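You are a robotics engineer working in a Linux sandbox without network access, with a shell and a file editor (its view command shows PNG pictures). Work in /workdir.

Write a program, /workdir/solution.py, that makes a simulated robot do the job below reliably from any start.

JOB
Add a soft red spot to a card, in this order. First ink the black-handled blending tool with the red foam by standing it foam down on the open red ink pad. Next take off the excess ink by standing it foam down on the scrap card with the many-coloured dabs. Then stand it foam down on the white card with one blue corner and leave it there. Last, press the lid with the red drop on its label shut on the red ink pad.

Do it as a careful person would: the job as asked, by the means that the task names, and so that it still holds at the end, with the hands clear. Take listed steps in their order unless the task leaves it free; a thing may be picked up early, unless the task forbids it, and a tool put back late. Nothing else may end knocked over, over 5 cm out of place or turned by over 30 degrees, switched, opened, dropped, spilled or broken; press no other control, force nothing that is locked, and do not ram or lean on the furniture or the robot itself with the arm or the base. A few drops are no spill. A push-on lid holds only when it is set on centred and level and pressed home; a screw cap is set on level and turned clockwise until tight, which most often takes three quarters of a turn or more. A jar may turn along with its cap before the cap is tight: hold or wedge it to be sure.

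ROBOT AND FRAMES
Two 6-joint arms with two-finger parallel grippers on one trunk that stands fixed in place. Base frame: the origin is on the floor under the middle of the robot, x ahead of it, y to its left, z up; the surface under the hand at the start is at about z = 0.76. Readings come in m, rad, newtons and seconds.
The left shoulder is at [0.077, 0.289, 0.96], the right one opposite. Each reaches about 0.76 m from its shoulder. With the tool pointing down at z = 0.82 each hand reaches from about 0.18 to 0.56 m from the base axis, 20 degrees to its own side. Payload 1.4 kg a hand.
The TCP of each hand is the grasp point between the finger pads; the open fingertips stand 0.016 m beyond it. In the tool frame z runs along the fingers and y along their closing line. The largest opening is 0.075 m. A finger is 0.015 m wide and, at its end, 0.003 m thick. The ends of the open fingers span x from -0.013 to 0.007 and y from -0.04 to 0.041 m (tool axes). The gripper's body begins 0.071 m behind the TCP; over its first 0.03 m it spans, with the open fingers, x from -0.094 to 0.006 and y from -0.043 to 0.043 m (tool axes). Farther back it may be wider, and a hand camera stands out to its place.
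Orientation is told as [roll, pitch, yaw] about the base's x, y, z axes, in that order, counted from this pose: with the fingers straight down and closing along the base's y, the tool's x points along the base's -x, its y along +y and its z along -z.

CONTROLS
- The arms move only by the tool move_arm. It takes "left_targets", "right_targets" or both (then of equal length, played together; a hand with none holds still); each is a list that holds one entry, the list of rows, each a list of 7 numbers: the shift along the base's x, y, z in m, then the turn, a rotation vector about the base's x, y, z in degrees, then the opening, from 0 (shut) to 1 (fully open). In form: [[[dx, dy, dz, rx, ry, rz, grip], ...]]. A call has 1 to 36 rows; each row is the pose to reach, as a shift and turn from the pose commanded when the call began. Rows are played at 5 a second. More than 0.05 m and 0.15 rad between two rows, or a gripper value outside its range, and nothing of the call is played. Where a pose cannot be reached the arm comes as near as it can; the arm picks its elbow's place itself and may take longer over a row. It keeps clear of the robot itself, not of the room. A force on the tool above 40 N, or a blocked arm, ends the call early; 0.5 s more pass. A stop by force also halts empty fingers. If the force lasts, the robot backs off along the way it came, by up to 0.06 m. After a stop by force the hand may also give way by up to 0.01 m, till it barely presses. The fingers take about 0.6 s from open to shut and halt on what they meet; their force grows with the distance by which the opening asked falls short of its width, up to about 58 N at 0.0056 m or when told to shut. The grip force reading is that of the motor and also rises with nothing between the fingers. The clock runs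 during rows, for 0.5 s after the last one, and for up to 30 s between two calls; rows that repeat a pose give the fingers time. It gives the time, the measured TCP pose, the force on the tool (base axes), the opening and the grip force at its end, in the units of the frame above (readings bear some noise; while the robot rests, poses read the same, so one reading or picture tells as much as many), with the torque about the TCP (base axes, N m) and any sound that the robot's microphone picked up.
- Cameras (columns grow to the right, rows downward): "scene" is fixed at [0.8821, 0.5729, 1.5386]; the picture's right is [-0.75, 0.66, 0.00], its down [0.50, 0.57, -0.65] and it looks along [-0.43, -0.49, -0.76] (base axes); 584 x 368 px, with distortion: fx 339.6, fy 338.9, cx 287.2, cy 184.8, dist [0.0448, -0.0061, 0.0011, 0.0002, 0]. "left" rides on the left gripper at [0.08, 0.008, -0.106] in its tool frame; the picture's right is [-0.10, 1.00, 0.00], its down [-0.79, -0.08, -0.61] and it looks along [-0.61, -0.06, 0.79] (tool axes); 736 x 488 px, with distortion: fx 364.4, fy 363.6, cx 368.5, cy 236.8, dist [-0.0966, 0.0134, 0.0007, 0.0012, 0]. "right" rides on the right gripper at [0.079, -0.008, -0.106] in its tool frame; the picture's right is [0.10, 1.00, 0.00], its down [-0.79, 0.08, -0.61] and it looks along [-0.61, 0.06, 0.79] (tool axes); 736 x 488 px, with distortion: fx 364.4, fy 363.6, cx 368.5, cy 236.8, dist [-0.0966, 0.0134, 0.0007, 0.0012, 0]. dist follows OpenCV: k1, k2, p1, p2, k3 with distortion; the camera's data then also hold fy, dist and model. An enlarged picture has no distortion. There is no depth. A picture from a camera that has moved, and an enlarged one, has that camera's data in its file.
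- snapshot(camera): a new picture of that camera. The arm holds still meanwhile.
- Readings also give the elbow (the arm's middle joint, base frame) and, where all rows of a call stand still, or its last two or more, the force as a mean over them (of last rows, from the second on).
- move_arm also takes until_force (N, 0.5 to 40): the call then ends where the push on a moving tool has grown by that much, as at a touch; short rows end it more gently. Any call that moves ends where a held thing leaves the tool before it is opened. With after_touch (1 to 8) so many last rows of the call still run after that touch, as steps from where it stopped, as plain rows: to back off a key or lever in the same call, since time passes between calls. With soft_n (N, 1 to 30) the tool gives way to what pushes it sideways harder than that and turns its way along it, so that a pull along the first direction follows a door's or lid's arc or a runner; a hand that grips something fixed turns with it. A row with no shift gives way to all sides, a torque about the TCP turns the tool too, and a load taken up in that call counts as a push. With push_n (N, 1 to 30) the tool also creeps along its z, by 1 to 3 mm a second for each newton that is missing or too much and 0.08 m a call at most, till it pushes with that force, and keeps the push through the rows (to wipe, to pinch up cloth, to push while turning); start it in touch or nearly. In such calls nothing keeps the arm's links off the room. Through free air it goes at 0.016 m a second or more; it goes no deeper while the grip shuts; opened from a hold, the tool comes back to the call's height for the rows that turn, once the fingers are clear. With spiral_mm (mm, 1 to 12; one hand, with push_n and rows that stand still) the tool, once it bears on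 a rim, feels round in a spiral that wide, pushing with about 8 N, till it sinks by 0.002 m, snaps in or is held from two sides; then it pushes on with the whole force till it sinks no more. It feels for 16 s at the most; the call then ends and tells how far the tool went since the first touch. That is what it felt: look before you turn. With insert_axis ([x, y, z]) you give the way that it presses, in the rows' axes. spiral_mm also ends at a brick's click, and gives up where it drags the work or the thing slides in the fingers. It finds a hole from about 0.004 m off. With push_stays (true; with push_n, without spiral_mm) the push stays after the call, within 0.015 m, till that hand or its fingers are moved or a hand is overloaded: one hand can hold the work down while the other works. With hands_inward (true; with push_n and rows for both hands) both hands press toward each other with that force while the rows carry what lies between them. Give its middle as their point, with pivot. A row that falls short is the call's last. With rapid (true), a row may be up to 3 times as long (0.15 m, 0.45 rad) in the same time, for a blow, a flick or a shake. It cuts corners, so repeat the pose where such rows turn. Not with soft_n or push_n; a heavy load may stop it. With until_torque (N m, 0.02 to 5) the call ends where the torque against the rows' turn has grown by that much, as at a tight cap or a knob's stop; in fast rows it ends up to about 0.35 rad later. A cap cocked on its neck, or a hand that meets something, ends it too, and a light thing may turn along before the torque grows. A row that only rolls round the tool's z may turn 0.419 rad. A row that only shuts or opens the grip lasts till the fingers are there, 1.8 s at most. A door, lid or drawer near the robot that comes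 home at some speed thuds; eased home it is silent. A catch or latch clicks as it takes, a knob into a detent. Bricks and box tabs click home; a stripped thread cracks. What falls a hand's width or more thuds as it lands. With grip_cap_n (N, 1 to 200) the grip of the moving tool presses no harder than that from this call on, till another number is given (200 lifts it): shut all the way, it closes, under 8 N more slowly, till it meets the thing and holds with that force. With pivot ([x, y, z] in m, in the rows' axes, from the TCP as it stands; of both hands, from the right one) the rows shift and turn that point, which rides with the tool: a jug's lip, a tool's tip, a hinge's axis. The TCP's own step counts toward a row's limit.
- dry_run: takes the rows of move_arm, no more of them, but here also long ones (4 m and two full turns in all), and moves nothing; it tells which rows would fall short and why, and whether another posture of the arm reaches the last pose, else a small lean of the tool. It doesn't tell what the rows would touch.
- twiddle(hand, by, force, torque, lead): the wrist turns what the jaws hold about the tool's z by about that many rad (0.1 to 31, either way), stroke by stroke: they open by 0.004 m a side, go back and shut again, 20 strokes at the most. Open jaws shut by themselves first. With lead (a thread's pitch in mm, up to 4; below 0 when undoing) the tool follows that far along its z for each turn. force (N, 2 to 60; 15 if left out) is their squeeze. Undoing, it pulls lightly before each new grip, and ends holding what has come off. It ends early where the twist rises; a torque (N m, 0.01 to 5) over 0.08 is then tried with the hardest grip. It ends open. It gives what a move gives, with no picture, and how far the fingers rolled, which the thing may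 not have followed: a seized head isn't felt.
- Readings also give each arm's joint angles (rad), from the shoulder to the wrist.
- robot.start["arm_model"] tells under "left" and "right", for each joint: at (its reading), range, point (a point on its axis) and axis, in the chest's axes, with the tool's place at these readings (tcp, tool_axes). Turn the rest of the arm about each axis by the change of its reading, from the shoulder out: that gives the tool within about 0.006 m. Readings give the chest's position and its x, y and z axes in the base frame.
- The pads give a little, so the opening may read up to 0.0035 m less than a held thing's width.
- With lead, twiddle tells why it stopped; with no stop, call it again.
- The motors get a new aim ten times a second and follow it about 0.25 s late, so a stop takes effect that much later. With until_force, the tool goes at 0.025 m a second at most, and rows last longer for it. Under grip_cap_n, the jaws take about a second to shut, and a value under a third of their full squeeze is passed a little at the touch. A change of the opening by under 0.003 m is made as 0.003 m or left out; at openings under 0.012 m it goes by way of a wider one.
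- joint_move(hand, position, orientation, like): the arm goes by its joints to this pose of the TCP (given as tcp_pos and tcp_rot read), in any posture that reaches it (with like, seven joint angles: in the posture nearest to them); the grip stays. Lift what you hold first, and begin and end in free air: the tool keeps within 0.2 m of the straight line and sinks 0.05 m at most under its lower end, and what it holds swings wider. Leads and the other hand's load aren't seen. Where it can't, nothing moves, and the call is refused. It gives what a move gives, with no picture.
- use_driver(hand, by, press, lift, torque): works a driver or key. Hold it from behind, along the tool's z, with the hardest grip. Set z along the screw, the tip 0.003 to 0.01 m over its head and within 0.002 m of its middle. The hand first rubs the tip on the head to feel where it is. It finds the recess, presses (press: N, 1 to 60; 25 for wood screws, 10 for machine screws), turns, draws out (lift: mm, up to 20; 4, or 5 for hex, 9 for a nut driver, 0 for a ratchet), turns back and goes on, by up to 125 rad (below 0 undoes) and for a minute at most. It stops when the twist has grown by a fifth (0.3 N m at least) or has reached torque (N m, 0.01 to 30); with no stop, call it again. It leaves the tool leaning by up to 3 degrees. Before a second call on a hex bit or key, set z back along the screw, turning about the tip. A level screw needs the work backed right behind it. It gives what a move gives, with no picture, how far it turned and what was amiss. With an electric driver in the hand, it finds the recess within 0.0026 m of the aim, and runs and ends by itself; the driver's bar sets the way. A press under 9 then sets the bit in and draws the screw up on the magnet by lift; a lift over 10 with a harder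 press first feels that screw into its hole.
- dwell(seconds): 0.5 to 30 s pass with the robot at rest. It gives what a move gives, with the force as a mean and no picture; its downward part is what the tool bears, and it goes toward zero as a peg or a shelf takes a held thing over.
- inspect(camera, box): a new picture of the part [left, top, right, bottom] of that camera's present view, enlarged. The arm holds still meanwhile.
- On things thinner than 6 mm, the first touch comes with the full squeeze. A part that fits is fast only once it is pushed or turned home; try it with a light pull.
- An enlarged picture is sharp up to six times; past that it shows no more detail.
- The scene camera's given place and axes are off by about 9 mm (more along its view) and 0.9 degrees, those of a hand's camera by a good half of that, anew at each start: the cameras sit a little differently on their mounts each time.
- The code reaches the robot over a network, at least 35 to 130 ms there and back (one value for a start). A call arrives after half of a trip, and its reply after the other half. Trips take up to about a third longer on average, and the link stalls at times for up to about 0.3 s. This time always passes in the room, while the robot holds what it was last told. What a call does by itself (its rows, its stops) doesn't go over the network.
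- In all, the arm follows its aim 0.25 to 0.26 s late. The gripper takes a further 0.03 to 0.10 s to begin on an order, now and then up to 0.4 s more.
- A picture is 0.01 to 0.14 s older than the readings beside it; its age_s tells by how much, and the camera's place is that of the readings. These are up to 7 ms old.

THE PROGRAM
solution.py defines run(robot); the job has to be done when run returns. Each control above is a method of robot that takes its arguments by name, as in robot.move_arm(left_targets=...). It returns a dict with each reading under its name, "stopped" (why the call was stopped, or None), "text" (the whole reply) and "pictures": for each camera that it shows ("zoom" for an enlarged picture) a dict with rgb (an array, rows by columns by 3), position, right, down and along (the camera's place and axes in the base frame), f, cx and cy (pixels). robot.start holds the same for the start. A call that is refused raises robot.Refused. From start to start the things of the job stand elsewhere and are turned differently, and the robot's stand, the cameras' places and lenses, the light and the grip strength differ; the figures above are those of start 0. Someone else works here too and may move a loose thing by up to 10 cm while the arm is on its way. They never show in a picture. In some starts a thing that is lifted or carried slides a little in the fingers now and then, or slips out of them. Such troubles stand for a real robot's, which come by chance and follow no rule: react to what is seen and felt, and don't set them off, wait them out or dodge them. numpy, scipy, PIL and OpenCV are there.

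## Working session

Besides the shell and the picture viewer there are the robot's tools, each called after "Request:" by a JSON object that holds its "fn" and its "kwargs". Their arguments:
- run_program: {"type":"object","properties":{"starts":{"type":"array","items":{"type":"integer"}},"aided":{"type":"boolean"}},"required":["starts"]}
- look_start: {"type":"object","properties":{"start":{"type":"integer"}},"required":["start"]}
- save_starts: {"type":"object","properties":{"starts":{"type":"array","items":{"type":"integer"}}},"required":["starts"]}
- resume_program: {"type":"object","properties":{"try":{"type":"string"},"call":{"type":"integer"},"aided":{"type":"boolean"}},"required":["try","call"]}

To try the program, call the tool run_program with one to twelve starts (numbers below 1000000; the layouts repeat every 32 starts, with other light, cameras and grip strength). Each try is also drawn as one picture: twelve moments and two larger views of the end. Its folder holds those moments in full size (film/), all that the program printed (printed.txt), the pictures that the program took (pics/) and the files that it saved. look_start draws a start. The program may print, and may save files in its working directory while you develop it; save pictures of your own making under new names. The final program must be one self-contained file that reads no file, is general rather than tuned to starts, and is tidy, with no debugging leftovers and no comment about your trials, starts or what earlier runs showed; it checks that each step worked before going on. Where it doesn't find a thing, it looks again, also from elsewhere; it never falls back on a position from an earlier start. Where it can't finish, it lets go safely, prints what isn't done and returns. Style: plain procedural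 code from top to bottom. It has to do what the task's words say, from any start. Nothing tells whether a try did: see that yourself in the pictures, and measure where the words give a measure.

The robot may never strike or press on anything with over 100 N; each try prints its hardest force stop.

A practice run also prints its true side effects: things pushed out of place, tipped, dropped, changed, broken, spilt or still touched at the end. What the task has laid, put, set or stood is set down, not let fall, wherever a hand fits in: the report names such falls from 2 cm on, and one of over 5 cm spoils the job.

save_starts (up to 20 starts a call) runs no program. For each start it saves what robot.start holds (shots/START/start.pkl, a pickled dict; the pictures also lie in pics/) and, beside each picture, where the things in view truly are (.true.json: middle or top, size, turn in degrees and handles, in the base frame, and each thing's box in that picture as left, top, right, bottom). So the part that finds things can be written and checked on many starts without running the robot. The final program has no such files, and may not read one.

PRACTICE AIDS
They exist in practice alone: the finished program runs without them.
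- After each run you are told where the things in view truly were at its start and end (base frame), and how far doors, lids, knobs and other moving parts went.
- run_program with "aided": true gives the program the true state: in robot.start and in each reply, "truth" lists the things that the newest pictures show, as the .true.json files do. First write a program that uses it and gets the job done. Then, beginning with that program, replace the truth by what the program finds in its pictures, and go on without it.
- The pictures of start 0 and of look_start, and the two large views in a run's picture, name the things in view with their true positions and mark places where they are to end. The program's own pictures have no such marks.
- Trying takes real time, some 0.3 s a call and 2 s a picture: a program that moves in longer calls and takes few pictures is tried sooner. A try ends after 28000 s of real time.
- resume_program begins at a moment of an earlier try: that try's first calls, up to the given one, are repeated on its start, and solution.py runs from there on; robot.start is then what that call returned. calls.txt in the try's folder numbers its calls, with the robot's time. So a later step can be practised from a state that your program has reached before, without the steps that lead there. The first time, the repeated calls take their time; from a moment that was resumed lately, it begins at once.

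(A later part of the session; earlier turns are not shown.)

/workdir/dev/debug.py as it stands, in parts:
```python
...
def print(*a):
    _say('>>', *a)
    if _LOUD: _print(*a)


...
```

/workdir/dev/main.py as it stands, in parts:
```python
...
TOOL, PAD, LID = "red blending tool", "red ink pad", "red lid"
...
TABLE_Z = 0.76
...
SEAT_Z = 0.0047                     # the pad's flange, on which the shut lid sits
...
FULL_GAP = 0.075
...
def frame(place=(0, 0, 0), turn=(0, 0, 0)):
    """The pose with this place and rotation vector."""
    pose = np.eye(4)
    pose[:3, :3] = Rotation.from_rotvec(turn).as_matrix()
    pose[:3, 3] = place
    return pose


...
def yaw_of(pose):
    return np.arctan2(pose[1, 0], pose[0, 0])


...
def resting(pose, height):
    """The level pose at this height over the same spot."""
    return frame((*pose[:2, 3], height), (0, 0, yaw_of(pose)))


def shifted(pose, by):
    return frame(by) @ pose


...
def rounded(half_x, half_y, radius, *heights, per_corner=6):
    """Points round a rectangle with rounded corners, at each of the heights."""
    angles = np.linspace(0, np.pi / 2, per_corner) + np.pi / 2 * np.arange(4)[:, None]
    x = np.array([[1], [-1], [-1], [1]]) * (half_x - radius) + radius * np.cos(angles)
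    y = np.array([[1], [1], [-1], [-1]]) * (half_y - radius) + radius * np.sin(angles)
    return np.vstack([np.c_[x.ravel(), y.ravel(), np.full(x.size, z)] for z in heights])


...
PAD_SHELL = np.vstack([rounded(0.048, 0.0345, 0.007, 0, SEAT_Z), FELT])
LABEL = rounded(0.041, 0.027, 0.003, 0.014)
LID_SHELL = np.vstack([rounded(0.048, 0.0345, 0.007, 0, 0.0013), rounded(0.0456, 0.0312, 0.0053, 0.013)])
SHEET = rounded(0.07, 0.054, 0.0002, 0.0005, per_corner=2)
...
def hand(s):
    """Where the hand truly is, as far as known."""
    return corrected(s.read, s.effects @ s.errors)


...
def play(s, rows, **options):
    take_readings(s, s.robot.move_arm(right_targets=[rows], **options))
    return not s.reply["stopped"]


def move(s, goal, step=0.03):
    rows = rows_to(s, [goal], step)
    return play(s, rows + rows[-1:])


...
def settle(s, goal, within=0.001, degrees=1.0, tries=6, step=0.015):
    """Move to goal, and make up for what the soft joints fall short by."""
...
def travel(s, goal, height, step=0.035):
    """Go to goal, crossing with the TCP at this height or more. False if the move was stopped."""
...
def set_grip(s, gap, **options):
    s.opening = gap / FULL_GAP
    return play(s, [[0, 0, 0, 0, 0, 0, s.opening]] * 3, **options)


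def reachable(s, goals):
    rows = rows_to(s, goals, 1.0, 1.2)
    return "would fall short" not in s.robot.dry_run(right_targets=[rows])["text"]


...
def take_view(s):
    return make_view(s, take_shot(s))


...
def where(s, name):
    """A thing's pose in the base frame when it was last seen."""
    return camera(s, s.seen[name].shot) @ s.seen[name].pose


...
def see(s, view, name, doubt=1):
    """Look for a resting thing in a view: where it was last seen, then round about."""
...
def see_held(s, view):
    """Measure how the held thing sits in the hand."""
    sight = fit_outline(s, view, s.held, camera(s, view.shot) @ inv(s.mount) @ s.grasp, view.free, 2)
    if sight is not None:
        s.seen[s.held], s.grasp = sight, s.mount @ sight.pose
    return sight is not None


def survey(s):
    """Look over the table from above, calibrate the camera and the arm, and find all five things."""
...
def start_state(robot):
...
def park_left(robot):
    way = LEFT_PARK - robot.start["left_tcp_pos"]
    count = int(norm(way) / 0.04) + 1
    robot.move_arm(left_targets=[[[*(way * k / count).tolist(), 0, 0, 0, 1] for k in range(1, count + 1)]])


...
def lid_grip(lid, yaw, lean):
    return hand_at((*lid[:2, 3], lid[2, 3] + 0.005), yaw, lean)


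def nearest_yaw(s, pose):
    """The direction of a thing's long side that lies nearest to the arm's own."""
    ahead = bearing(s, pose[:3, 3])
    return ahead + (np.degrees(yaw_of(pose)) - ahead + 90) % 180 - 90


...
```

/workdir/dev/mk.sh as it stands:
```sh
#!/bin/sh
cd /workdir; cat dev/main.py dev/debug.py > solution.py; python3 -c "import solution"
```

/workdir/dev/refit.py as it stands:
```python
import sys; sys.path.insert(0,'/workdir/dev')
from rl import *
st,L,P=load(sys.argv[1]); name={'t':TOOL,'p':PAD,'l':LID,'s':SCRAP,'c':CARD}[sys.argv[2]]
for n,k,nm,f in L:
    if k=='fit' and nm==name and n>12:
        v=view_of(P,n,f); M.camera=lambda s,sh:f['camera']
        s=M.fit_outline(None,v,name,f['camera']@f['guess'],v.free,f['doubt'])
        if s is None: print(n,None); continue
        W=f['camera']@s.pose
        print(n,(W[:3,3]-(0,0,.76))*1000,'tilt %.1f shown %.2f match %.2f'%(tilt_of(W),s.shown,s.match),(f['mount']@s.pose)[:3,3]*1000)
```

View /tmp/m.png

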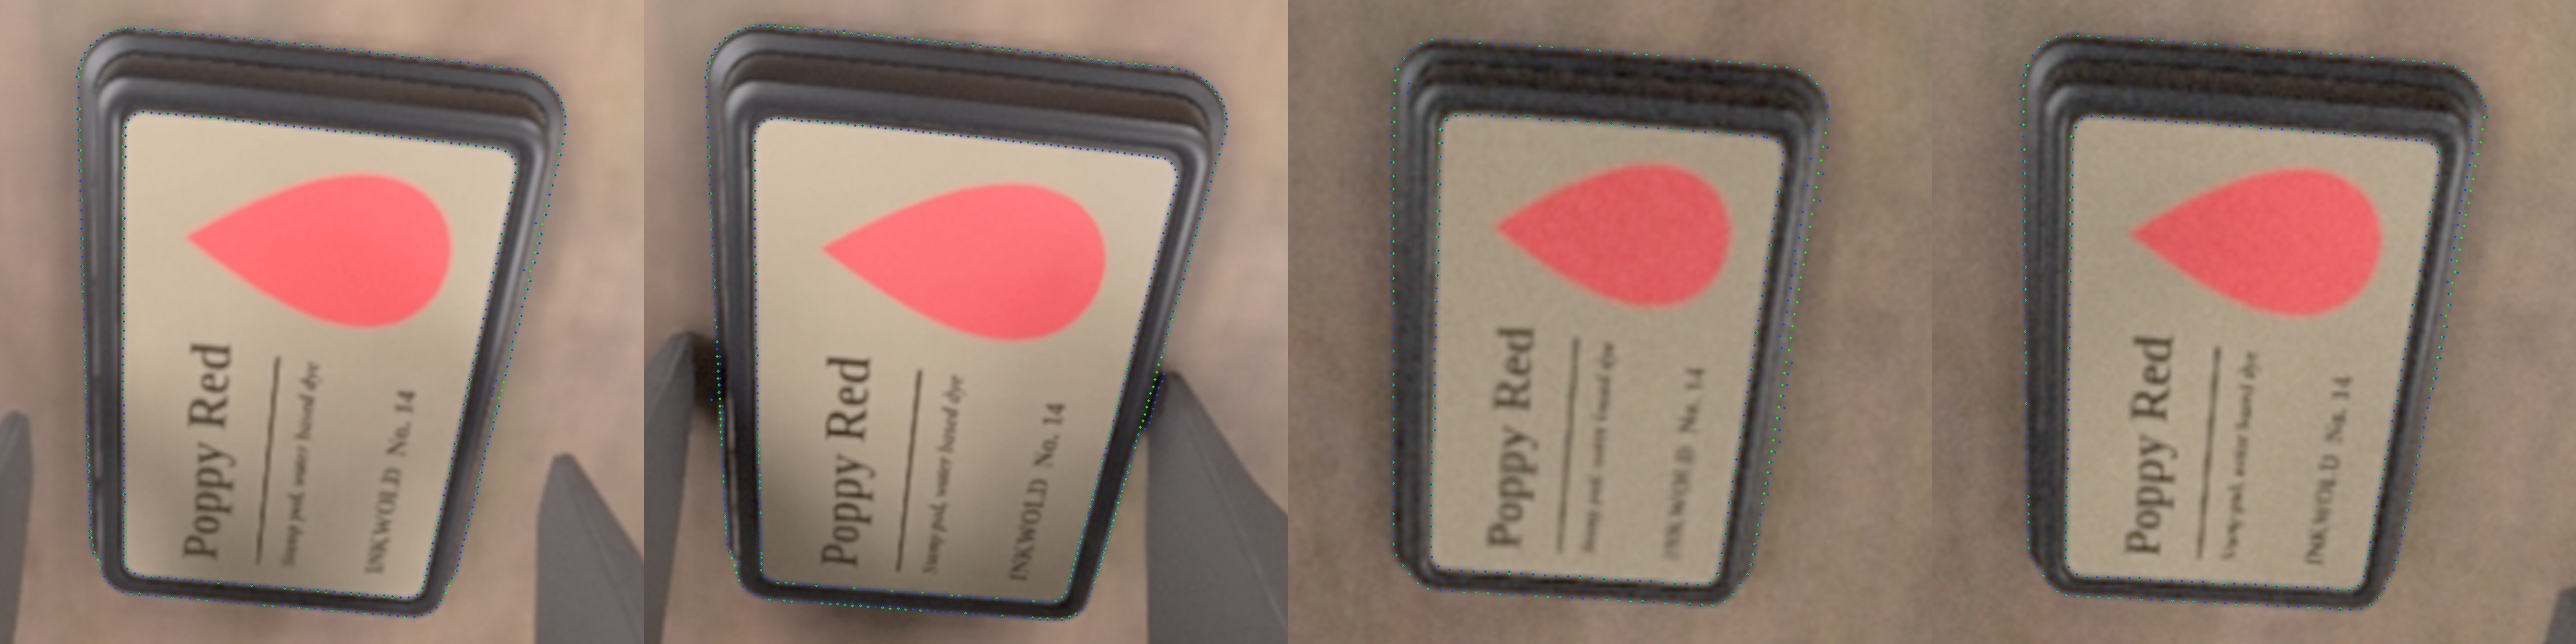

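```bash
cd /workdir && python3 - <<'E'
p='dev/main.py'; t=open(p).read()
t=t.replace("LABEL = rounded(0.041, 0.027, 0.003, 0.014)","LABEL = rounded(0.04043, 0.02666, 0.0031, 0.014)")
t=t.replace("rounded(0.048, 0.0345, 0.007, 0, 0.0013), rounded(0.0456, 0.0312, 0.0053, 0.013)","rounded(0.048, 0.0345, 0.0067, 0, 0.0041), rounded(0.045, 0.0308, 0.0053, 0.0138)")
open(p,'w').write(t)
E
cat > dev/exp.py <<'E'

def run(robot):
    s = start_state(robot)
    park_left(robot)
    survey(s)
    def grips(lean):
        return [lid_grip(where(s, name), nearest_yaw(s, where(s, name)), lean) for name in (LID, PAD)]
    lean = next(lean for lean in (0, 10, 20, 30, -10) if reachable(s, [shifted(g, (0.005, 0, up)) for g in grips(lean) for up in (0, 0.04)]))
    print("lid lean", lean)
    travel(s, shifted(grips(lean)[1], (0, 0, 0.05)), TABLE_Z + 0.14)
    see(s, take_view(s), PAD)
    for up in (0.07, 0.025, 0.004):
        goal = shifted(grips(lean)[0], (0, 0, up))
        if up == 0.07:
            travel(s, goal, TABLE_Z + 0.10)
        else:
            settle(s, goal, 0.0015, 1, 4)
        see(s, take_view(s), LID)
    set_grip(s, 0, grip_cap_n=20)
    s.held, s.grasp = LID, inv(hand(s)) @ where(s, LID)
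    see_held(s, take_view(s))
    # touch: press the held lid on the table
    play(s, [[0, 0, 0, 0, 0, 0, 0]] * 10, push_n=8)
    see_held(s, take_view(s))
    settle(s, frame((0, 0, 0.03)) @ resting(where(s, LID), TABLE_Z) @ inv(s.grasp), 0.004, 2, 3)
    see_held(s, take_view(s))
    def over(up):
        pad = where(s, PAD)
        yaw = np.radians(nearest_yaw(s, pad)) - yaw_of(inv(s.grasp) @ np.diag([-1, 1, -1, 1]))
        yaw = yaw_of(pad) + np.pi * np.round((yaw - yaw_of(pad)) / np.pi)
        return frame(pad[:3, 3] + (0, 0, up), (0, 0, yaw)) @ inv(s.grasp)
    if not move(s, over(0.035) @ frame((-0.07, 0, 0)), 0.025): return
    for up, back in ((0.03, 0.07), (0.025, 0.03), (0.02, 0), (0.012, 0)):
        goal = over(up)
        settle(s, shifted(goal, -back * goal[:3, 0] * (1, 1, 0)), 0.001, 0.7, 3)
        view = take_view(s)
        see_held(s, view), see(s, view, PAD)
    move(s, over(SEAT_Z - 0.002), 0.003)
    view = take_view(s); see_held(s, view)
    for n in (4, 10, 20, 30):
        play(s, [[0, 0, 0, 0, 0, 0, 0]] * 10, push_n=n)
        print(s.reply["text"][-160:].replace("\n", " | "))
        view = take_view(s); see_held(s, view)
    settle(s, shifted(hand(s), (0, 0, 0.008)), 0.002, 2, 4)
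    view = take_view(s); see_held(s, view)
    settle(s, shifted(hand(s), (0, 0, -0.005)), 0.002, 2, 2)
    set_grip(s, FULL_GAP)
    s.held, s.rest[LID] = None, TABLE_Z + SEAT_Z
    move(s, shifted(hand(s), (0, 0, 0.04)), 0.02)
    see(s, take_view(s), LID)
E
cat > dev/mkx.sh <<'E'
#!/bin/sh
cd /workdir; cat dev/main.py dev/exp.py dev/debug.py > solution.py; python3 -c "import solution"
E
chmod +x dev/mkx.sh; dev/mkx.sh; python3 dev/refit.py 006_start0 l | head -6
```

```text
96 [417.1  -6.    1.5] tilt 1.2 shown 1.00 match 0.96 [ 1.8  5.6 82.3]
100 [417.4  -5.4   0.2] tilt 0.9 shown 1.00 match 1.00 [ 1.4  0.5 47.4]
104 [418.2  -5.8   0.1] tilt 0.3 shown 0.97 match 0.97 [ 1.9  1.5 20. ]
106 [420.2  -5.2   0.6] tilt 0.5 shown 0.91 match 0.98 [ 1.6  0.1 20.1]
108 [416.2  -8.9  22.6] tilt 1.5 shown 0.91 match 0.98 [ 1.5  0.1 20.2]
112 None
```

Request:
{"fn": "run_program", "kwargs": {"starts": [1,2], "aided": true}}

```text
start 1: the program ran to its end; ended at 86 s after 79 calls; force stops 1, the hardest at 43 N; side effects: none; picture: runs/007_start1/film.png
truly, at the start (base frame, m): blending tool for red ink middle [0.362, -0.324, 0.802], turned 88.0 degrees; red ink pad middle [0.33, -0.138, 0.768], turned 171.0 degrees; scrap card with trial dabs middle [0.45, -0.41, 0.761], its own corners [[0.373, -0.366, 0.76], [0.388, -0.473, 0.76], [0.527, -0.454, 0.76], [0.512, -0.347, 0.76]], 100% lying open; white card with a blue corner middle [0.539, -0.174, 0.761], its own corners [[0.469, -0.119, 0.76], [0.469, -0.227, 0.76], [0.609, -0.228, 0.76], [0.609, -0.12, 0.76]], 100% lying open; red ink pad lid middle [0.37, -0.01, 0.767], turned -90.0 degrees; ink roller middle [0.517, -0.62, 0.767], turned -90.0 degrees; red foam pad middle [0.362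, -0.324, 0.763], turned 88.0 degrees; rubber roller middle [0.584, -0.62, 0.776], turned to 1.8 degrees (shut 0.0, open 360.0); craft heat tool middle [0.546, -0.735, 0.785], turned -90.0 degrees; blue ink pad middle [0.545, -0.042, 0.768], turned -59.0 degrees; cream card middle [0.52, 0.315, 0.761], its own corners [[0.452, 0.371, 0.76], [0.448, 0.263, 0.76], [0.588, 0.258, 0.76], [0.592, 0.366, 0.76]], 100% lying open; blue ink pad lid middle [0.634, 0.001, 0.767], turned -64.0 degrees; blending tool for blue ink middle [0.553, -0.256, 0.773], turned -84.0 degrees; embosser lever middle [0.517, -0.94, 0.875], turned to -0.0 degrees (shut 0.0, open 33.0)
truly, at the end (base frame, m): blending tool for red ink middle [0.362, -0.324, 0.802], turned 88.0 degrees; red ink pad middle [0.33, -0.136, 0.768], turned 171.0 degrees; scrap card with trial dabs middle [0.45, -0.41, 0.761], its own corners [[0.373, -0.366, 0.76], [0.388, -0.473, 0.76], [0.527, -0.454, 0.76], [0.512, -0.347, 0.76]], 100% lying open; white card with a blue corner middle [0.539, -0.174, 0.761], its own corners [[0.469, -0.119, 0.76], [0.469, -0.227, 0.76], [0.609, -0.228, 0.76], [0.609, -0.12, 0.76]], 100% lying open; red ink pad lid middle [0.33, -0.136, 0.772], turned 171.0 degrees; red foam pad middle [0.362, -0.324, 0.763], turned 88.0 degrees; blue ink pad middle [0.545, -0.042, 0.768], turned -59.0 degrees; blending tool for blue ink middle [0.553, -0.256, 0.773], turned -84.0 degrees; blue foam pad middle [0.591, -0.251, 0.779], turned -84.0 degrees; blue ink pad lid middle [0.634, 0.001, 0.767], turned -64.0 degrees; cream card middle [0.52, 0.315, 0.761], its own corners [[0.452, 0.371, 0.76], [0.448, 0.263, 0.76], [0.588, 0.258, 0.76], [0.592, 0.366, 0.76]], 100% lying open; stamping platform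 lid middle [0.528, 0.53, 0.773], turned to -0.5 degrees (shut 0.0, open 171.0); stamping platform middle [0.531, 0.53, 0.769], turned -90.0 degrees; teal ink pad lid middle [0.75, -0.19, 0.772], turned -87.0 degrees; teal ink pad middle [0.75, -0.19, 0.768], turned -87.0 degrees; yellow ink pad lid middle [0.754, -0.068, 0.772], turned -97.0 degrees
truly, parts that move: rubber roller turns from 0 (shut) to 360 (open) degrees: 1.8 at the start, 1.8 to 1.8 on the way, 1.8 at the end; embosser lever turns from 0 (shut) to 33 (open) degrees: -0 at the start, -0 to -0 on the way, -0 at the end; stamping platform lid turns from 0 (shut) to 171 (open) degrees: -0.5 at the start, -0.5 to -0.5 on the way, -0.5 at the end

start 2: the program ran to its end; ended at 73 s after 72 calls; force stops 1, the hardest at 46 N; side effects: none; picture: runs/007_start2/film.png
truly, at the start (base frame, m): blending tool for red ink middle [0.353, -0.305, 0.802], turned -23.0 degrees; red ink pad middle [0.419, -0.183, 0.768], turned 76.0 degrees; scrap card with trial dabs middle [0.5, -0.46, 0.761], its own corners [[0.423, -0.416, 0.76], [0.438, -0.523, 0.76], [0.577, -0.504, 0.76], [0.562, -0.397, 0.76]], 100% lying open; white card with a blue corner middle [0.589, -0.224, 0.761], its own corners [[0.519, -0.169, 0.76], [0.519, -0.277, 0.76], [0.659, -0.278, 0.76], [0.659, -0.17, 0.76]], 100% lying open; red foam pad middle [0.353, -0.305, 0.763], turned -23.0 degrees; red ink pad lid middle [0.42, -0.06, 0.767], turned -90.0 degrees; blue ink pad middle [0.595, -0.092, 0.768], turned -59.0 degrees; blending tool for blue ink middle [0.603, -0.306, 0.773], turned -84.0 degrees; blue foam pad middle [0.641, -0.301, 0.779], turned -84.0 degrees; blue ink pad lid middle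 [0.684, -0.049, 0.767], turned -64.0 degrees; cream card middle [0.57, 0.265, 0.761], its own corners [[0.502, 0.321, 0.76], [0.498, 0.213, 0.76], [0.638, 0.208, 0.76], [0.642, 0.316, 0.76]], 100% lying open
truly, at the end (base frame, m): blending tool for red ink middle [0.353, -0.305, 0.802], turned -23.0 degrees; red ink pad middle [0.42, -0.184, 0.768], turned 76.0 degrees; scrap card with trial dabs middle [0.5, -0.46, 0.761], its own corners [[0.423, -0.416, 0.76], [0.438, -0.523, 0.76], [0.577, -0.504, 0.76], [0.562, -0.397, 0.76]], 100% lying open; white card with a blue corner middle [0.589, -0.224, 0.761], its own corners [[0.519, -0.169, 0.76], [0.519, -0.277, 0.76], [0.659, -0.278, 0.76], [0.659, -0.17, 0.76]], 100% lying open; red ink pad lid middle [0.42, -0.184, 0.772], turned -104.0 degrees; red foam pad middle [0.353, -0.305, 0.763], turned -23.0 degrees; blue ink pad middle [0.595, -0.092, 0.768], turned -59.0 degrees; blending tool for blue ink middle [0.603, -0.306, 0.773], turned -84.0 degrees; blue foam pad middle [0.641, -0.301, 0.779], turned -84.0 degrees; blue ink pad lid middle [0.684, -0.049, 0.767], turned -64.0 degrees; stamping platform lid middle [0.578, 0.48, 0.773], turned to -0.5 degrees (shut 0.0, open 171.0); stamping platform middle [0.581, 0.48, 0.769], turned -90.0 degrees; teal ink pad lid middle [0.8, -0.24, 0.772], turned -87.0 degrees; teal ink pad middle [0.8, -0.24, 0.768], turned -87.0 degrees; yellow ink pad lid middle [0.804, -0.118, 0.772], turned -97.0 degrees; yellow ink pad middle [0.804, -0.118, 0.768], turned -97.0 degrees
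truly, parts that move: stamping platform lid turns from 0 (shut) to 171 (open) degrees: -0.5 at the start, -0.5 to -0.5 on the way, -0.5 at the end
```

```bash
cd /workdir && for s in 1 2; do awk '/lid lean/{f=1} f' runs/007_start$s/log.txt | grep -v snapshot | sed 's/   */ /g; s/shown/sh/; s/match/m/' | cut -c1-260 | tail -n +10; echo; done
```

```text
 25 red lid [368.3 -5.2 2.2] yaw -89.2 tilt 0.3 sh 1.00 m 0.94 | true [370. -10. 7.] y-90.0 t0
 26 settle/move t32 tip [368.7 -2.4 32. ] d [ -1.8 1.4 -40.4] F [0. 0. 1.] gap 75.2 0N 
 27 settle/move t33 tip [367. -4.5 29.2] d [-0.6 -1.8 -0.9] F [1. 2. 2.] gap 75.2 0N 
 28 settle/move t34 tip [366.3 -5.4 26.1] d [1. 0.2 1.8] F [-0. -0. -0.] gap 75.2 0N 
 29 settle/move t35 tip [367.4 -4.9 27.6] d [1.7 1.1 5. ] F [ 6. 7. -2.] gap 75.2 0N 
 30 red lid [368.8 -4.7 1.2] yaw -89.4 tilt 0.5 sh 1.00 m 0.98 | true [370. -10. 7.] y-90.0 t0
 31 settle/move t36 tip [372. 1. 23.3] d [ 0.7 1. -17.1] F [-0. -0. 2.] gap 75.2 0N 
 32 settle/move t37 tip [366.9 -5.3 7.5] d [ -3. -5. -13.7] F [-1. -1. 1.] gap 75.2 0N 
 33 settle/move t38 tip [367. -5.8 7.2] d [1.8 0.9 2. ] F [-3. -4. 1.] gap 75.2 0N 
 34 settle/move t39 tip [368.7 -4.2 8.5] d [1.7 1.4 2.3] F [-6. -5. 1.] gap 75.2 0N 
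 35 red lid [369. -5.2 -0. ] yaw -89.5 tilt 0.3 sh 1.00 m 1.00 | true [370. -10. 7.] y-90.0 t0
 36 set_grip t42 tip [370.2 -3.2 8.1] d [0 0 0] F [-1. 0. 0.] gap 66.8 17N {'grip_cap_n': 20} 
 37 red lid [370.7 -5.2 0.2] yaw -89.7 tilt 0.3 sh 0.90 m 0.99 inhand [ 1.2 0.1 23.8] | true [372. -10. 7.] y-90.0 t0
 38 t44 tip [370.4 -3. 7. ] d [0 0 0] F [-2. -0. 8.] gap 66.8 17N {'push_n': 8} 
 39 red lid [371.1 -5. -0.8] yaw -89.7 tilt 0.3 sh 0.90 m 0.99 inhand [ 1.3 0.1 23.8] | true [372. -10. 7.] y-90.0 t0
 40 settle/move t46 tip [367.1 -7.1 10.8] d [-0. 0.1 30.8] F [-2. -3. -1.] gap 66.8 17N 
 41 settle/move t47 tip [370.8 -3.3 33.9] d [ 3.7 3.1 27. ] F [ 0. 1. -3.] gap 66.8 17N 
 42 red lid [371.6 -5.2 25.8] yaw -89.6 tilt 0.6 sh 0.90 m 0.95 inhand [ 1.1 0.1 24. ] | true [372. -10. 32.] y-90.0 t1
 43 move t51 tip [ 405.6 -140.1 48.9] d [ 30.3 -140.2 8.5] F [ 4. 2. -1.] gap 66.8 17N 
 44 settle/move t52 tip [ 404. -144.1 42.2] d [ -3.4 -4.3 -11.5] F [-1. 1. -0.] gap 66.8 17N 
 45 settle/move t53 tip [ 402.2 -144.6 40.9] d [-1.8 -0.2 -4.7] F [-2. -1. 1.] gap 66.8 17N 
 46 settle/move t54 tip [ 402.5 -143.9 39. ] d [-0.2 0.3 -3.4] F [-1. 0. 1.] gap 66.8 17N 
 47 red lid [ 401.8 -143.7 30.6] yaw 171.5 tilt 0.6 sh 0.90 m 0.96 inhand [ 0.9 0.1 24.2] | true [ 399. -146. 39.] y171.0 t1
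 47 no fit red ink pad [ 331.6 -134.3 0. ]
 48 settle/move t56 tip [ 360.2 -142.7 24.5] d [-40.3 5.1 -6.1] F [ 4. 0. -0.] gap 66.8 17N 
 49 settle/move t56 tip [ 361.8 -139.7 31.8] d [1.6 3.8 8.2] F [ 4. 0. -2.] gap 66.8 17N 
 50 settle/move t58 tip [ 361.4 -139.6 31.9] d [0.3 1. 1. ] F [ 1. -0. -2.] gap 66.8 16N 
 51 red lid [ 360.5 -139.1 23.5] yaw 171.9 tilt 0.3 sh 0.90 m 0.97 inhand [ 0.8 0.1 24.2] | true [ 359. -143. 32.] y171.0 t1
 51 no fit red ink pad [ 331.6 -134.3 0. ]
 52 settle/move t59 tip [ 333.4 -132.9 30.4] d [-29. 4.7 -4. ] F [ 4. 2. -1.] gap 66.8 17N 
 53 settle/move t60 tip [ 332.3 -132.9 29.1] d [-1. -1.6 -2.7] F [ 2. 1. -2.] gap 66.8 17N 
 54 settle/move t61 tip [ 330.8 -133.8 26.5] d [ 0.1 -1.5 -1.4] F [ 4. 2. -2.] gap 66.8 17N 
 55 red lid [ 330.2 -133.6 18.1] yaw 171.7 tilt 0.3 sh 0.90 m 0.95 inhand [ 0.8 0.1 24.3] | true [ 328. -137. 26.] y171.0 t1
 55 no fit red ink pad [ 331.6 -134.3 0. ]
 56 settle/move t62 tip [ 334. -133.6 25.1] d [ 1.4 -0.7 -6.7] F [-1. -0. 1.] gap 66.4 16N 
 57 settle/move t63 tip [ 331.3 -134.2 19.1] d [-1.4 -0.7 -5.4] F [-2. -2. 1.] gap 66.4 17N 
 58 settle/move t64 tip [ 331.6 -134.7 19.2] d [ 1.1 -0.3 0.6] F [-1. -1. 0.] gap 66.4 16N 
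 59 red lid [ 330.9 -134.7 10.8] yaw 171.9 tilt 0.2 sh 0.90 m 0.90 inhand [ 0.9 0.1 24.2] | true [ 328. -137. 19.] y171.0 t0
 59 no fit red ink pad [ 331.6 -134.3 0. ]
 60 move t66 tip [ 333.7 -134. 14.3] d [ 0.6 0.4 -8.6] F [-0. 1. 2.] gap 66.4 17N 
 61 red lid [ 333.3 -133.9 5.5] yaw 171.8 tilt 0.7 sh 0.90 m 0.98 inhand [ 0.8 0.1 24.7] | true [ 331. -137. 14.] y171.0 t1
 62 t69 tip [ 334.2 -133.9 13.1] d [0 0 0] F [-0. -0. 7.] gap 66.0 17N {'push_n': 4} 
 62 >> allow a turn about the tool's z of: [1.396, -2.793] | chest position: [0.0, -0.0001, 0.96] | chest axes: [[1.0, 0.0, 0.0001], [0.0, 1.0, 0.0], [-0.0001, 0.0, 1.0]]
 63 red lid [ 333.4 -133.7 4.3] yaw 171.7 tilt 0.5 sh 0.89 m 0.93 inhand [ 0.9 0.1 24.7] | true [ 331. -136. 13.] y171.0 t0
 64 t72 tip [ 334.3 -134.2 12.5] d [0 0 0] F [-1. -0. 13.] gap 66.0 17N {'push_n': 10} 
 64 >> allow a turn about the tool's z of: [1.396, -2.793] | chest position: [0.0, -0.0001, 0.96] | chest axes: [[1.0, 0.0, 0.0001], [0.0, 1.0, 0.0], [-0.0001, 0.0, 1.0]]
 65 red lid [ 333.3 -133.7 3.8] yaw 171.6 tilt 0.6 sh 0.89 m 0.88 inhand [ 1. 0.1 24.7] | true [ 331. -136. 13.] y171.0 t0
 66 t74 tip [ 334. -133.9 10.8] d [0 0 0] F [-2. -1. 20.] gap 66.0 17N {'push_n': 20} heard=snap
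 66 >> the tool's z of: [1.396, -2.793] | chest position: [-0.0001, 0.0, 0.96] | chest axes: [[1.0, 0.0, 0.0002], [0.0, 1.0, -0.0001], [-0.0002, 0.0001, 1.0]] | heard: snap
 67 red lid [ 333. -133.7 2.1] yaw 171.5 tilt 0.6 sh 0.89 m 0.90 inhand [ 1. 0.1 24.6] | true [ 331. -137. 12.] y171.0 t0
 68 t77 tip [ 333.4 -133.8 9.7] d [0 0 0] F [-3. -2. 30.] gap 66.4 19N {'push_n': 30} 
 68 >> a turn about the tool's z of: [1.396, -2.793] | chest position: [-0.0002, 0.0, 0.96] | chest axes: [[1.0, 0.0, 0.0003], [0.0, 1.0, -0.0001], [-0.0003, 0.0001, 1.0]]
 69 red lid [ 332.5 -133.2 1.3] yaw 171.7 tilt 0.6 sh 0.90 m 0.92 inhand [ 0.9 0.2 24.3] | true [ 331. -136. 12.] y171.0 t0
 70 settle/move t78 tip [ 333.5 -133.8 10.2] d [0. 0. 8.] F [-1. -2. 25.] gap 66.4 19N 
 71 settle/move t79 tip [ 333.4 -133.3 10.5] d [0. 0.2 7.4] F [ 1. -0. 19.] gap 66.4 19N 
 72 settle/move t80 tip [ 333.7 -133.7 10.8] d [ 0.1 -0.3 7.1] F [ 2. 0. 16.] gap 66.4 19N 
 73 settle/move t81 tip [ 333.3 -133.2 11.2] d [-0.2 0.1 6.8] F [ 1. -0. 12.] gap 66.4 20N 
 74 red lid [ 332.6 -132.9 2.5] yaw 171.6 tilt 0.5 sh 0.90 m 0.91 inhand [ 0.9 0.2 24.3] | true [ 331. -136. 12.] y171.0 t0
 75 settle/move t82 tip [ 333.3 -133.2 11. ] d [ 0. 0. -5.] F [-2. -2. 15.] gap 66.4 19N 
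 76 settle/move t84 tip [ 333.2 -133.1 10.7] d [ 0.3 -0.1 -5.2] F [-1. -2. 17.] gap 66.4 19N 
 77 set_grip t84 tip [ 334.2 -134.2 2. ] d [0 0 0] F [1. 0. 1.] gap 75.2 0N stopped in row 1 (right hand): the force on the tool passed its limit at 43 N (the readings are from after the stop); the commanded pose is now the measured one
 78 move t86 tip [ 333.4 -134.7 35.6] d [ 0. 0. 40.] F [-0. -1. -2.] gap 75.2 0N 
 79 red lid [ 332. -132.8 4.5] yaw 171.6 tilt 0.7 sh 1.00 m 0.92 | true [ 330. -136. 12.] y171.0 t0

 21 settle/move t21 tip [420.7 -53.1 29.2] d [-0.3 -2. 1.9] F [ 1. -0. 0.] gap 74.9 0N 
 22 settle/move t22 tip [419. -55.4 27.9] d [-0.3 -1.7 1.9] F [ 1. 2. -0.] gap 74.9 0N 
 23 settle/move t23 tip [418.6 -55.4 27.7] d [1.3 0.5 3.2] F [ 5. 3. -0.] gap 74.9 0N 
 24 red lid [421.4 -54.8 1.7] yaw -89.8 tilt 0.3 sh 1.00 m 1.00 | true [420. -60. 7.] y-90.0 t0
 25 settle/move t25 tip [422. -52.2 19.3] d [ 2. 0. -17.4] F [1. 1. 1.] gap 74.9 0N 
 26 settle/move t26 tip [418.5 -56.2 7.6] d [-0.8 -2.2 -9.3] F [-3. -2. 0.] gap 74.9 0N 
 27 settle/move t27 tip [422. -53.1 11. ] d [2.3 1.5 2.4] F [-4. -3. 1.] gap 74.9 0N 
 28 settle/move t28 tip [422.3 -54. 9.9] d [-1.2 -1.6 -1. ] F [1. 1. 1.] gap 74.9 0N 
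 29 red lid [421.9 -56.3 0.2] yaw -90.0 tilt 0.1 sh 1.00 m 0.98 | true [420. -60. 7.] y-90.0 t0
 30 set_grip t30 tip [421.7 -54.6 11.9] d [0 0 0] F [-1. 0. 2.] gap 63.2 16N {'grip_cap_n': 20} 
 31 red lid [422.5 -55.5 0. ] yaw -90.1 tilt 0.1 sh 0.88 m 0.99 inhand [ 1.3 0.3 27.9] | true [421. -60. 7.] y-90.0 t0
 32 t33 tip [421.8 -54.4 10.9] d [0 0 0] F [2. 3. 8.] gap 63.2 16N {'push_n': 8} 
 33 red lid [422.4 -55.3 -0.8] yaw -90.2 tilt 0.1 sh 0.88 m 0.99 inhand [ 1.4 0.3 27.9] | true [421. -60. 7.] y-90.0 t0
 34 settle/move t35 tip [418.5 -56.2 16.4] d [-0. -0. 30.8] F [ 0. 1. -1.] gap 61.2 16N 
 35 settle/move t36 tip [420.8 -55.2 37.2] d [ 3.8 2.2 25.5] F [ 0. 0. -2.] gap 61.2 16N 
 36 settle/move t37 tip [421.9 -54.9 43.3] d [1.7 1.1 4.7] F [ 4. 3. -3.] gap 61.2 16N 
 37 red lid [422.3 -55.5 29.3] yaw -90.3 tilt 0.8 sh 0.87 m 0.98 inhand [ 1.3 0.3 30.2] | true [421. -59. 36.] y-90.0 t1
 38 move t40 tip [ 438.7 -111.4 50.9] d [ 15.5 -57.8 6.1] F [-6. -3. -2.] gap 61.2 16N 
 39 settle/move t41 tip [ 439.1 -111.7 46. ] d [-0.5 -0.6 -7.2] F [ 4. 3. -3.] gap 61.2 16N 
 40 settle/move t42 tip [ 439.1 -111.9 45.9] d [-0.8 -0.1 -2.3] F [-4. -2. -0.] gap 61.2 16N 
 41 settle/move t43 tip [ 438.5 -111.6 45.7] d [-0.8 0.1 -2.3] F [-6. -3. -1.] gap 61.2 17N 
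 42 red lid [ 438.9 -112.4 31.7] yaw -103.8 tilt 0.2 sh 0.87 m 0.88 inhand [ 1.2 0.3 30.2] | true [ 437. -115. 39.] y-104.0 t0
 42 no fit red ink pad [ 421.4 -180.9 0. ]
 43 settle/move t45 tip [ 426.1 -149.4 32.8] d [-10.4 -39.2 -7.3] F [ 0. 1. -0.] gap 61.2 16N 
 44 settle/move t46 tip [ 428.8 -151.3 38.1] d [ 2.5 -1.4 5.9] F [ 1. 3. -3.] gap 61.2 16N 
 45 red lid [ 429.1 -151.6 24. ] yaw -103.9 tilt 0.1 sh 0.87 m 0.88 inhand [ 1.2 0.3 30.2] | true [ 427. -154. 31.] y-104.0 t0
 45 no fit red ink pad [ 421.4 -180.9 0. ]
 45 no fit red ink pad [ 421. -178.1 -0. ]
 46 settle/move t47 tip [ 420.3 -180.5 33.3] d [ -7.8 -29.2 -4.5] F [-2. -0. -2.] gap 61.2 16N 
 47 settle/move t49 tip [ 422. -180.7 35.4] d [1.5 0.6 0.4] F [ 3. 2. -1.] gap 61.2 16N 
 48 settle/move t50 tip [ 421.5 -179.6 35.2] d [-0.2 0.8 -1.7] F [-0. 0. 0.] gap 61.2 16N 
 49 red lid [ 422.6 -181. 21.2] yaw -103.9 tilt 0.2 sh 0.87 m 0.85 inhand [ 1.3 0.3 30.2] | true [ 420. -183. 29.] y-104.0 t0
 49 no fit red ink pad [ 421.4 -180.9 0. ]
 50 settle/move t51 tip [ 424.6 -179.1 29.7] d [-1.2 0.2 -9.8] F [2. 1. 2.] gap 61.2 16N 
 51 settle/move t52 tip [ 421.3 -179.7 25. ] d [-2.6 -0.6 -4. ] F [-4. -2. 1.] gap 61.2 16N 
 52 red lid [ 422. -181.5 11.2] yaw -103.9 tilt 0.2 sh 0.87 m 0.83 inhand [ 1.3 0.3 30.1] | true [ 420. -184. 19.] y-104.0 t0
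 52 no fit red ink pad [ 421.4 -180.9 0. ]
 53 move t54 tip [ 421.5 -180.2 19.4] d [-0.7 0.7 -9.1] F [0. 1. 2.] gap 61.2 16N 
 54 red lid [ 421.7 -181.3 5.5] yaw -103.8 tilt 0.3 sh 0.87 m 0.84 inhand [ 1.5 0.2 30. ] | true [ 420. -184. 13.] y-104.0 t0
 55 t56 tip [ 421.3 -178.9 18.6] d [0 0 0] F [-1. -1. 6.] gap 61.2 17N {'push_n': 4} 
 55 >> ts allow a turn about the tool's z of: [3.142, -1.047] | chest position: [0.0, 0.0, 0.9598] | chest axes: [[1.0, 0.0, 0.0001], [0.0, 1.0, 0.0], [-0.0001, 0.0, 1.0]]
 56 red lid [ 421.6 -179.8 4.6] yaw -103.7 tilt 0.4 sh 0.87 m 0.83 inhand [ 1.4 0.2 30.1] | true [ 420. -184. 13.] y-104.0 t0
 57 t59 tip [ 421.2 -178.5 17.6] d [0 0 0] F [-0. -1. 13.] gap 61.2 16N {'push_n': 10} 
 57 >> n about the tool's z of: [3.142, -1.047] | chest position: [-0.0001, 0.0001, 0.9598] | chest axes: [[1.0, 0.0, 0.0002], [0.0, 1.0, -0.0001], [-0.0002, 0.0001, 1.0]]
 58 red lid [ 421.7 -179.7 3.9] yaw -103.9 tilt 0.5 sh 0.87 m 0.84 inhand [ 1.5 0.3 30. ] | true [ 420. -184. 13.] y-104.0 t0
 59 t62 tip [ 421.1 -179.3 15.7] d [0 0 0] F [-0. -1. 20.] gap 61.2 16N {'push_n': 20} heard=snap
 59 >> tool's z of: [3.142, -1.047] | chest position: [-0.0001, 0.0001, 0.9598] | chest axes: [[1.0, 0.0, 0.0003], [0.0, 1.0, -0.0001], [-0.0003, 0.0001, 1.0]] | heard: snap
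 60 red lid [ 421.4 -180.2 2.1] yaw -103.9 tilt 0.5 sh 0.87 m 0.85 inhand [ 1.4 0.3 29.8] | true [ 420. -184. 12.] y-104.0 t0
 61 t65 tip [ 421.5 -179.5 14.3] d [0 0 0] F [-4. -1. 29.] gap 61.2 16N {'push_n': 30} 
 61 >> n about the tool's z of: [3.142, -1.047] | chest position: [-0.0003, 0.0002, 0.9598] | chest axes: [[1.0, 0.0, 0.0005], [0.0, 1.0, -0.0002], [-0.0005, 0.0002, 1.0]]
 62 red lid [ 421.5 -180.3 0.9] yaw -103.9 tilt 0.4 sh 0.87 m 0.85 inhand [ 1.3 0.3 29.8] | true [ 420. -184. 12.] y-104.0 t0
 63 settle/move t66 tip [ 421.4 -179.1 14.8] d [0. 0. 8.] F [-2. 0. 26.] gap 61.2 17N 
 64 settle/move t67 tip [ 421.6 -180. 15.4] d [0.6 0.1 7.9] F [-3. -0. 22.] gap 61.2 16N 
 65 settle/move t68 tip [ 421.5 -179.9 15.8] d [0.4 0.9 7.3] F [-5. -1. 18.] gap 61.2 17N 
 66 settle/move t69 tip [ 421.4 -179.6 16.1] d [0.4 0.8 6.9] F [-4. -1. 14.] gap 61.2 16N 
 67 red lid [ 421.7 -180.1 2.4] yaw -103.9 tilt 0.3 sh 0.87 m 0.85 inhand [ 1.2 0.3 29.9] | true [ 420. -184. 12.] y-104.0 t0
 68 settle/move t70 tip [ 421.3 -179. 15.7] d [ 0. 0. -5.] F [-6. -3. 17.] gap 61.2 16N 
 69 settle/move t71 tip [ 421.6 -179.3 15.7] d [ 0.8 0.2 -4.4] F [-6. -2. 19.] gap 61.2 16N 
 70 set_grip t72 tip [ 423.3 -176.9 3.3] d [0 0 0] F [1. 0. 1.] gap 74.9 0N stopped in row 1 (right hand): the force on the tool passed its limit at 46 N (the readings are from after the stop); the commanded pose is now the measured one
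 71 move t73 tip [ 421.9 -176.9 35. ] d [ 0. 0. 40.] F [ 4. 1. -3.] gap 74.9 0N 
 72 red lid [ 421.6 -179.9 4.9] yaw -103.9 tilt 0.5 sh 1.00 m 0.92 | true [ 420. -184. 12.] y-104.0 t0
```

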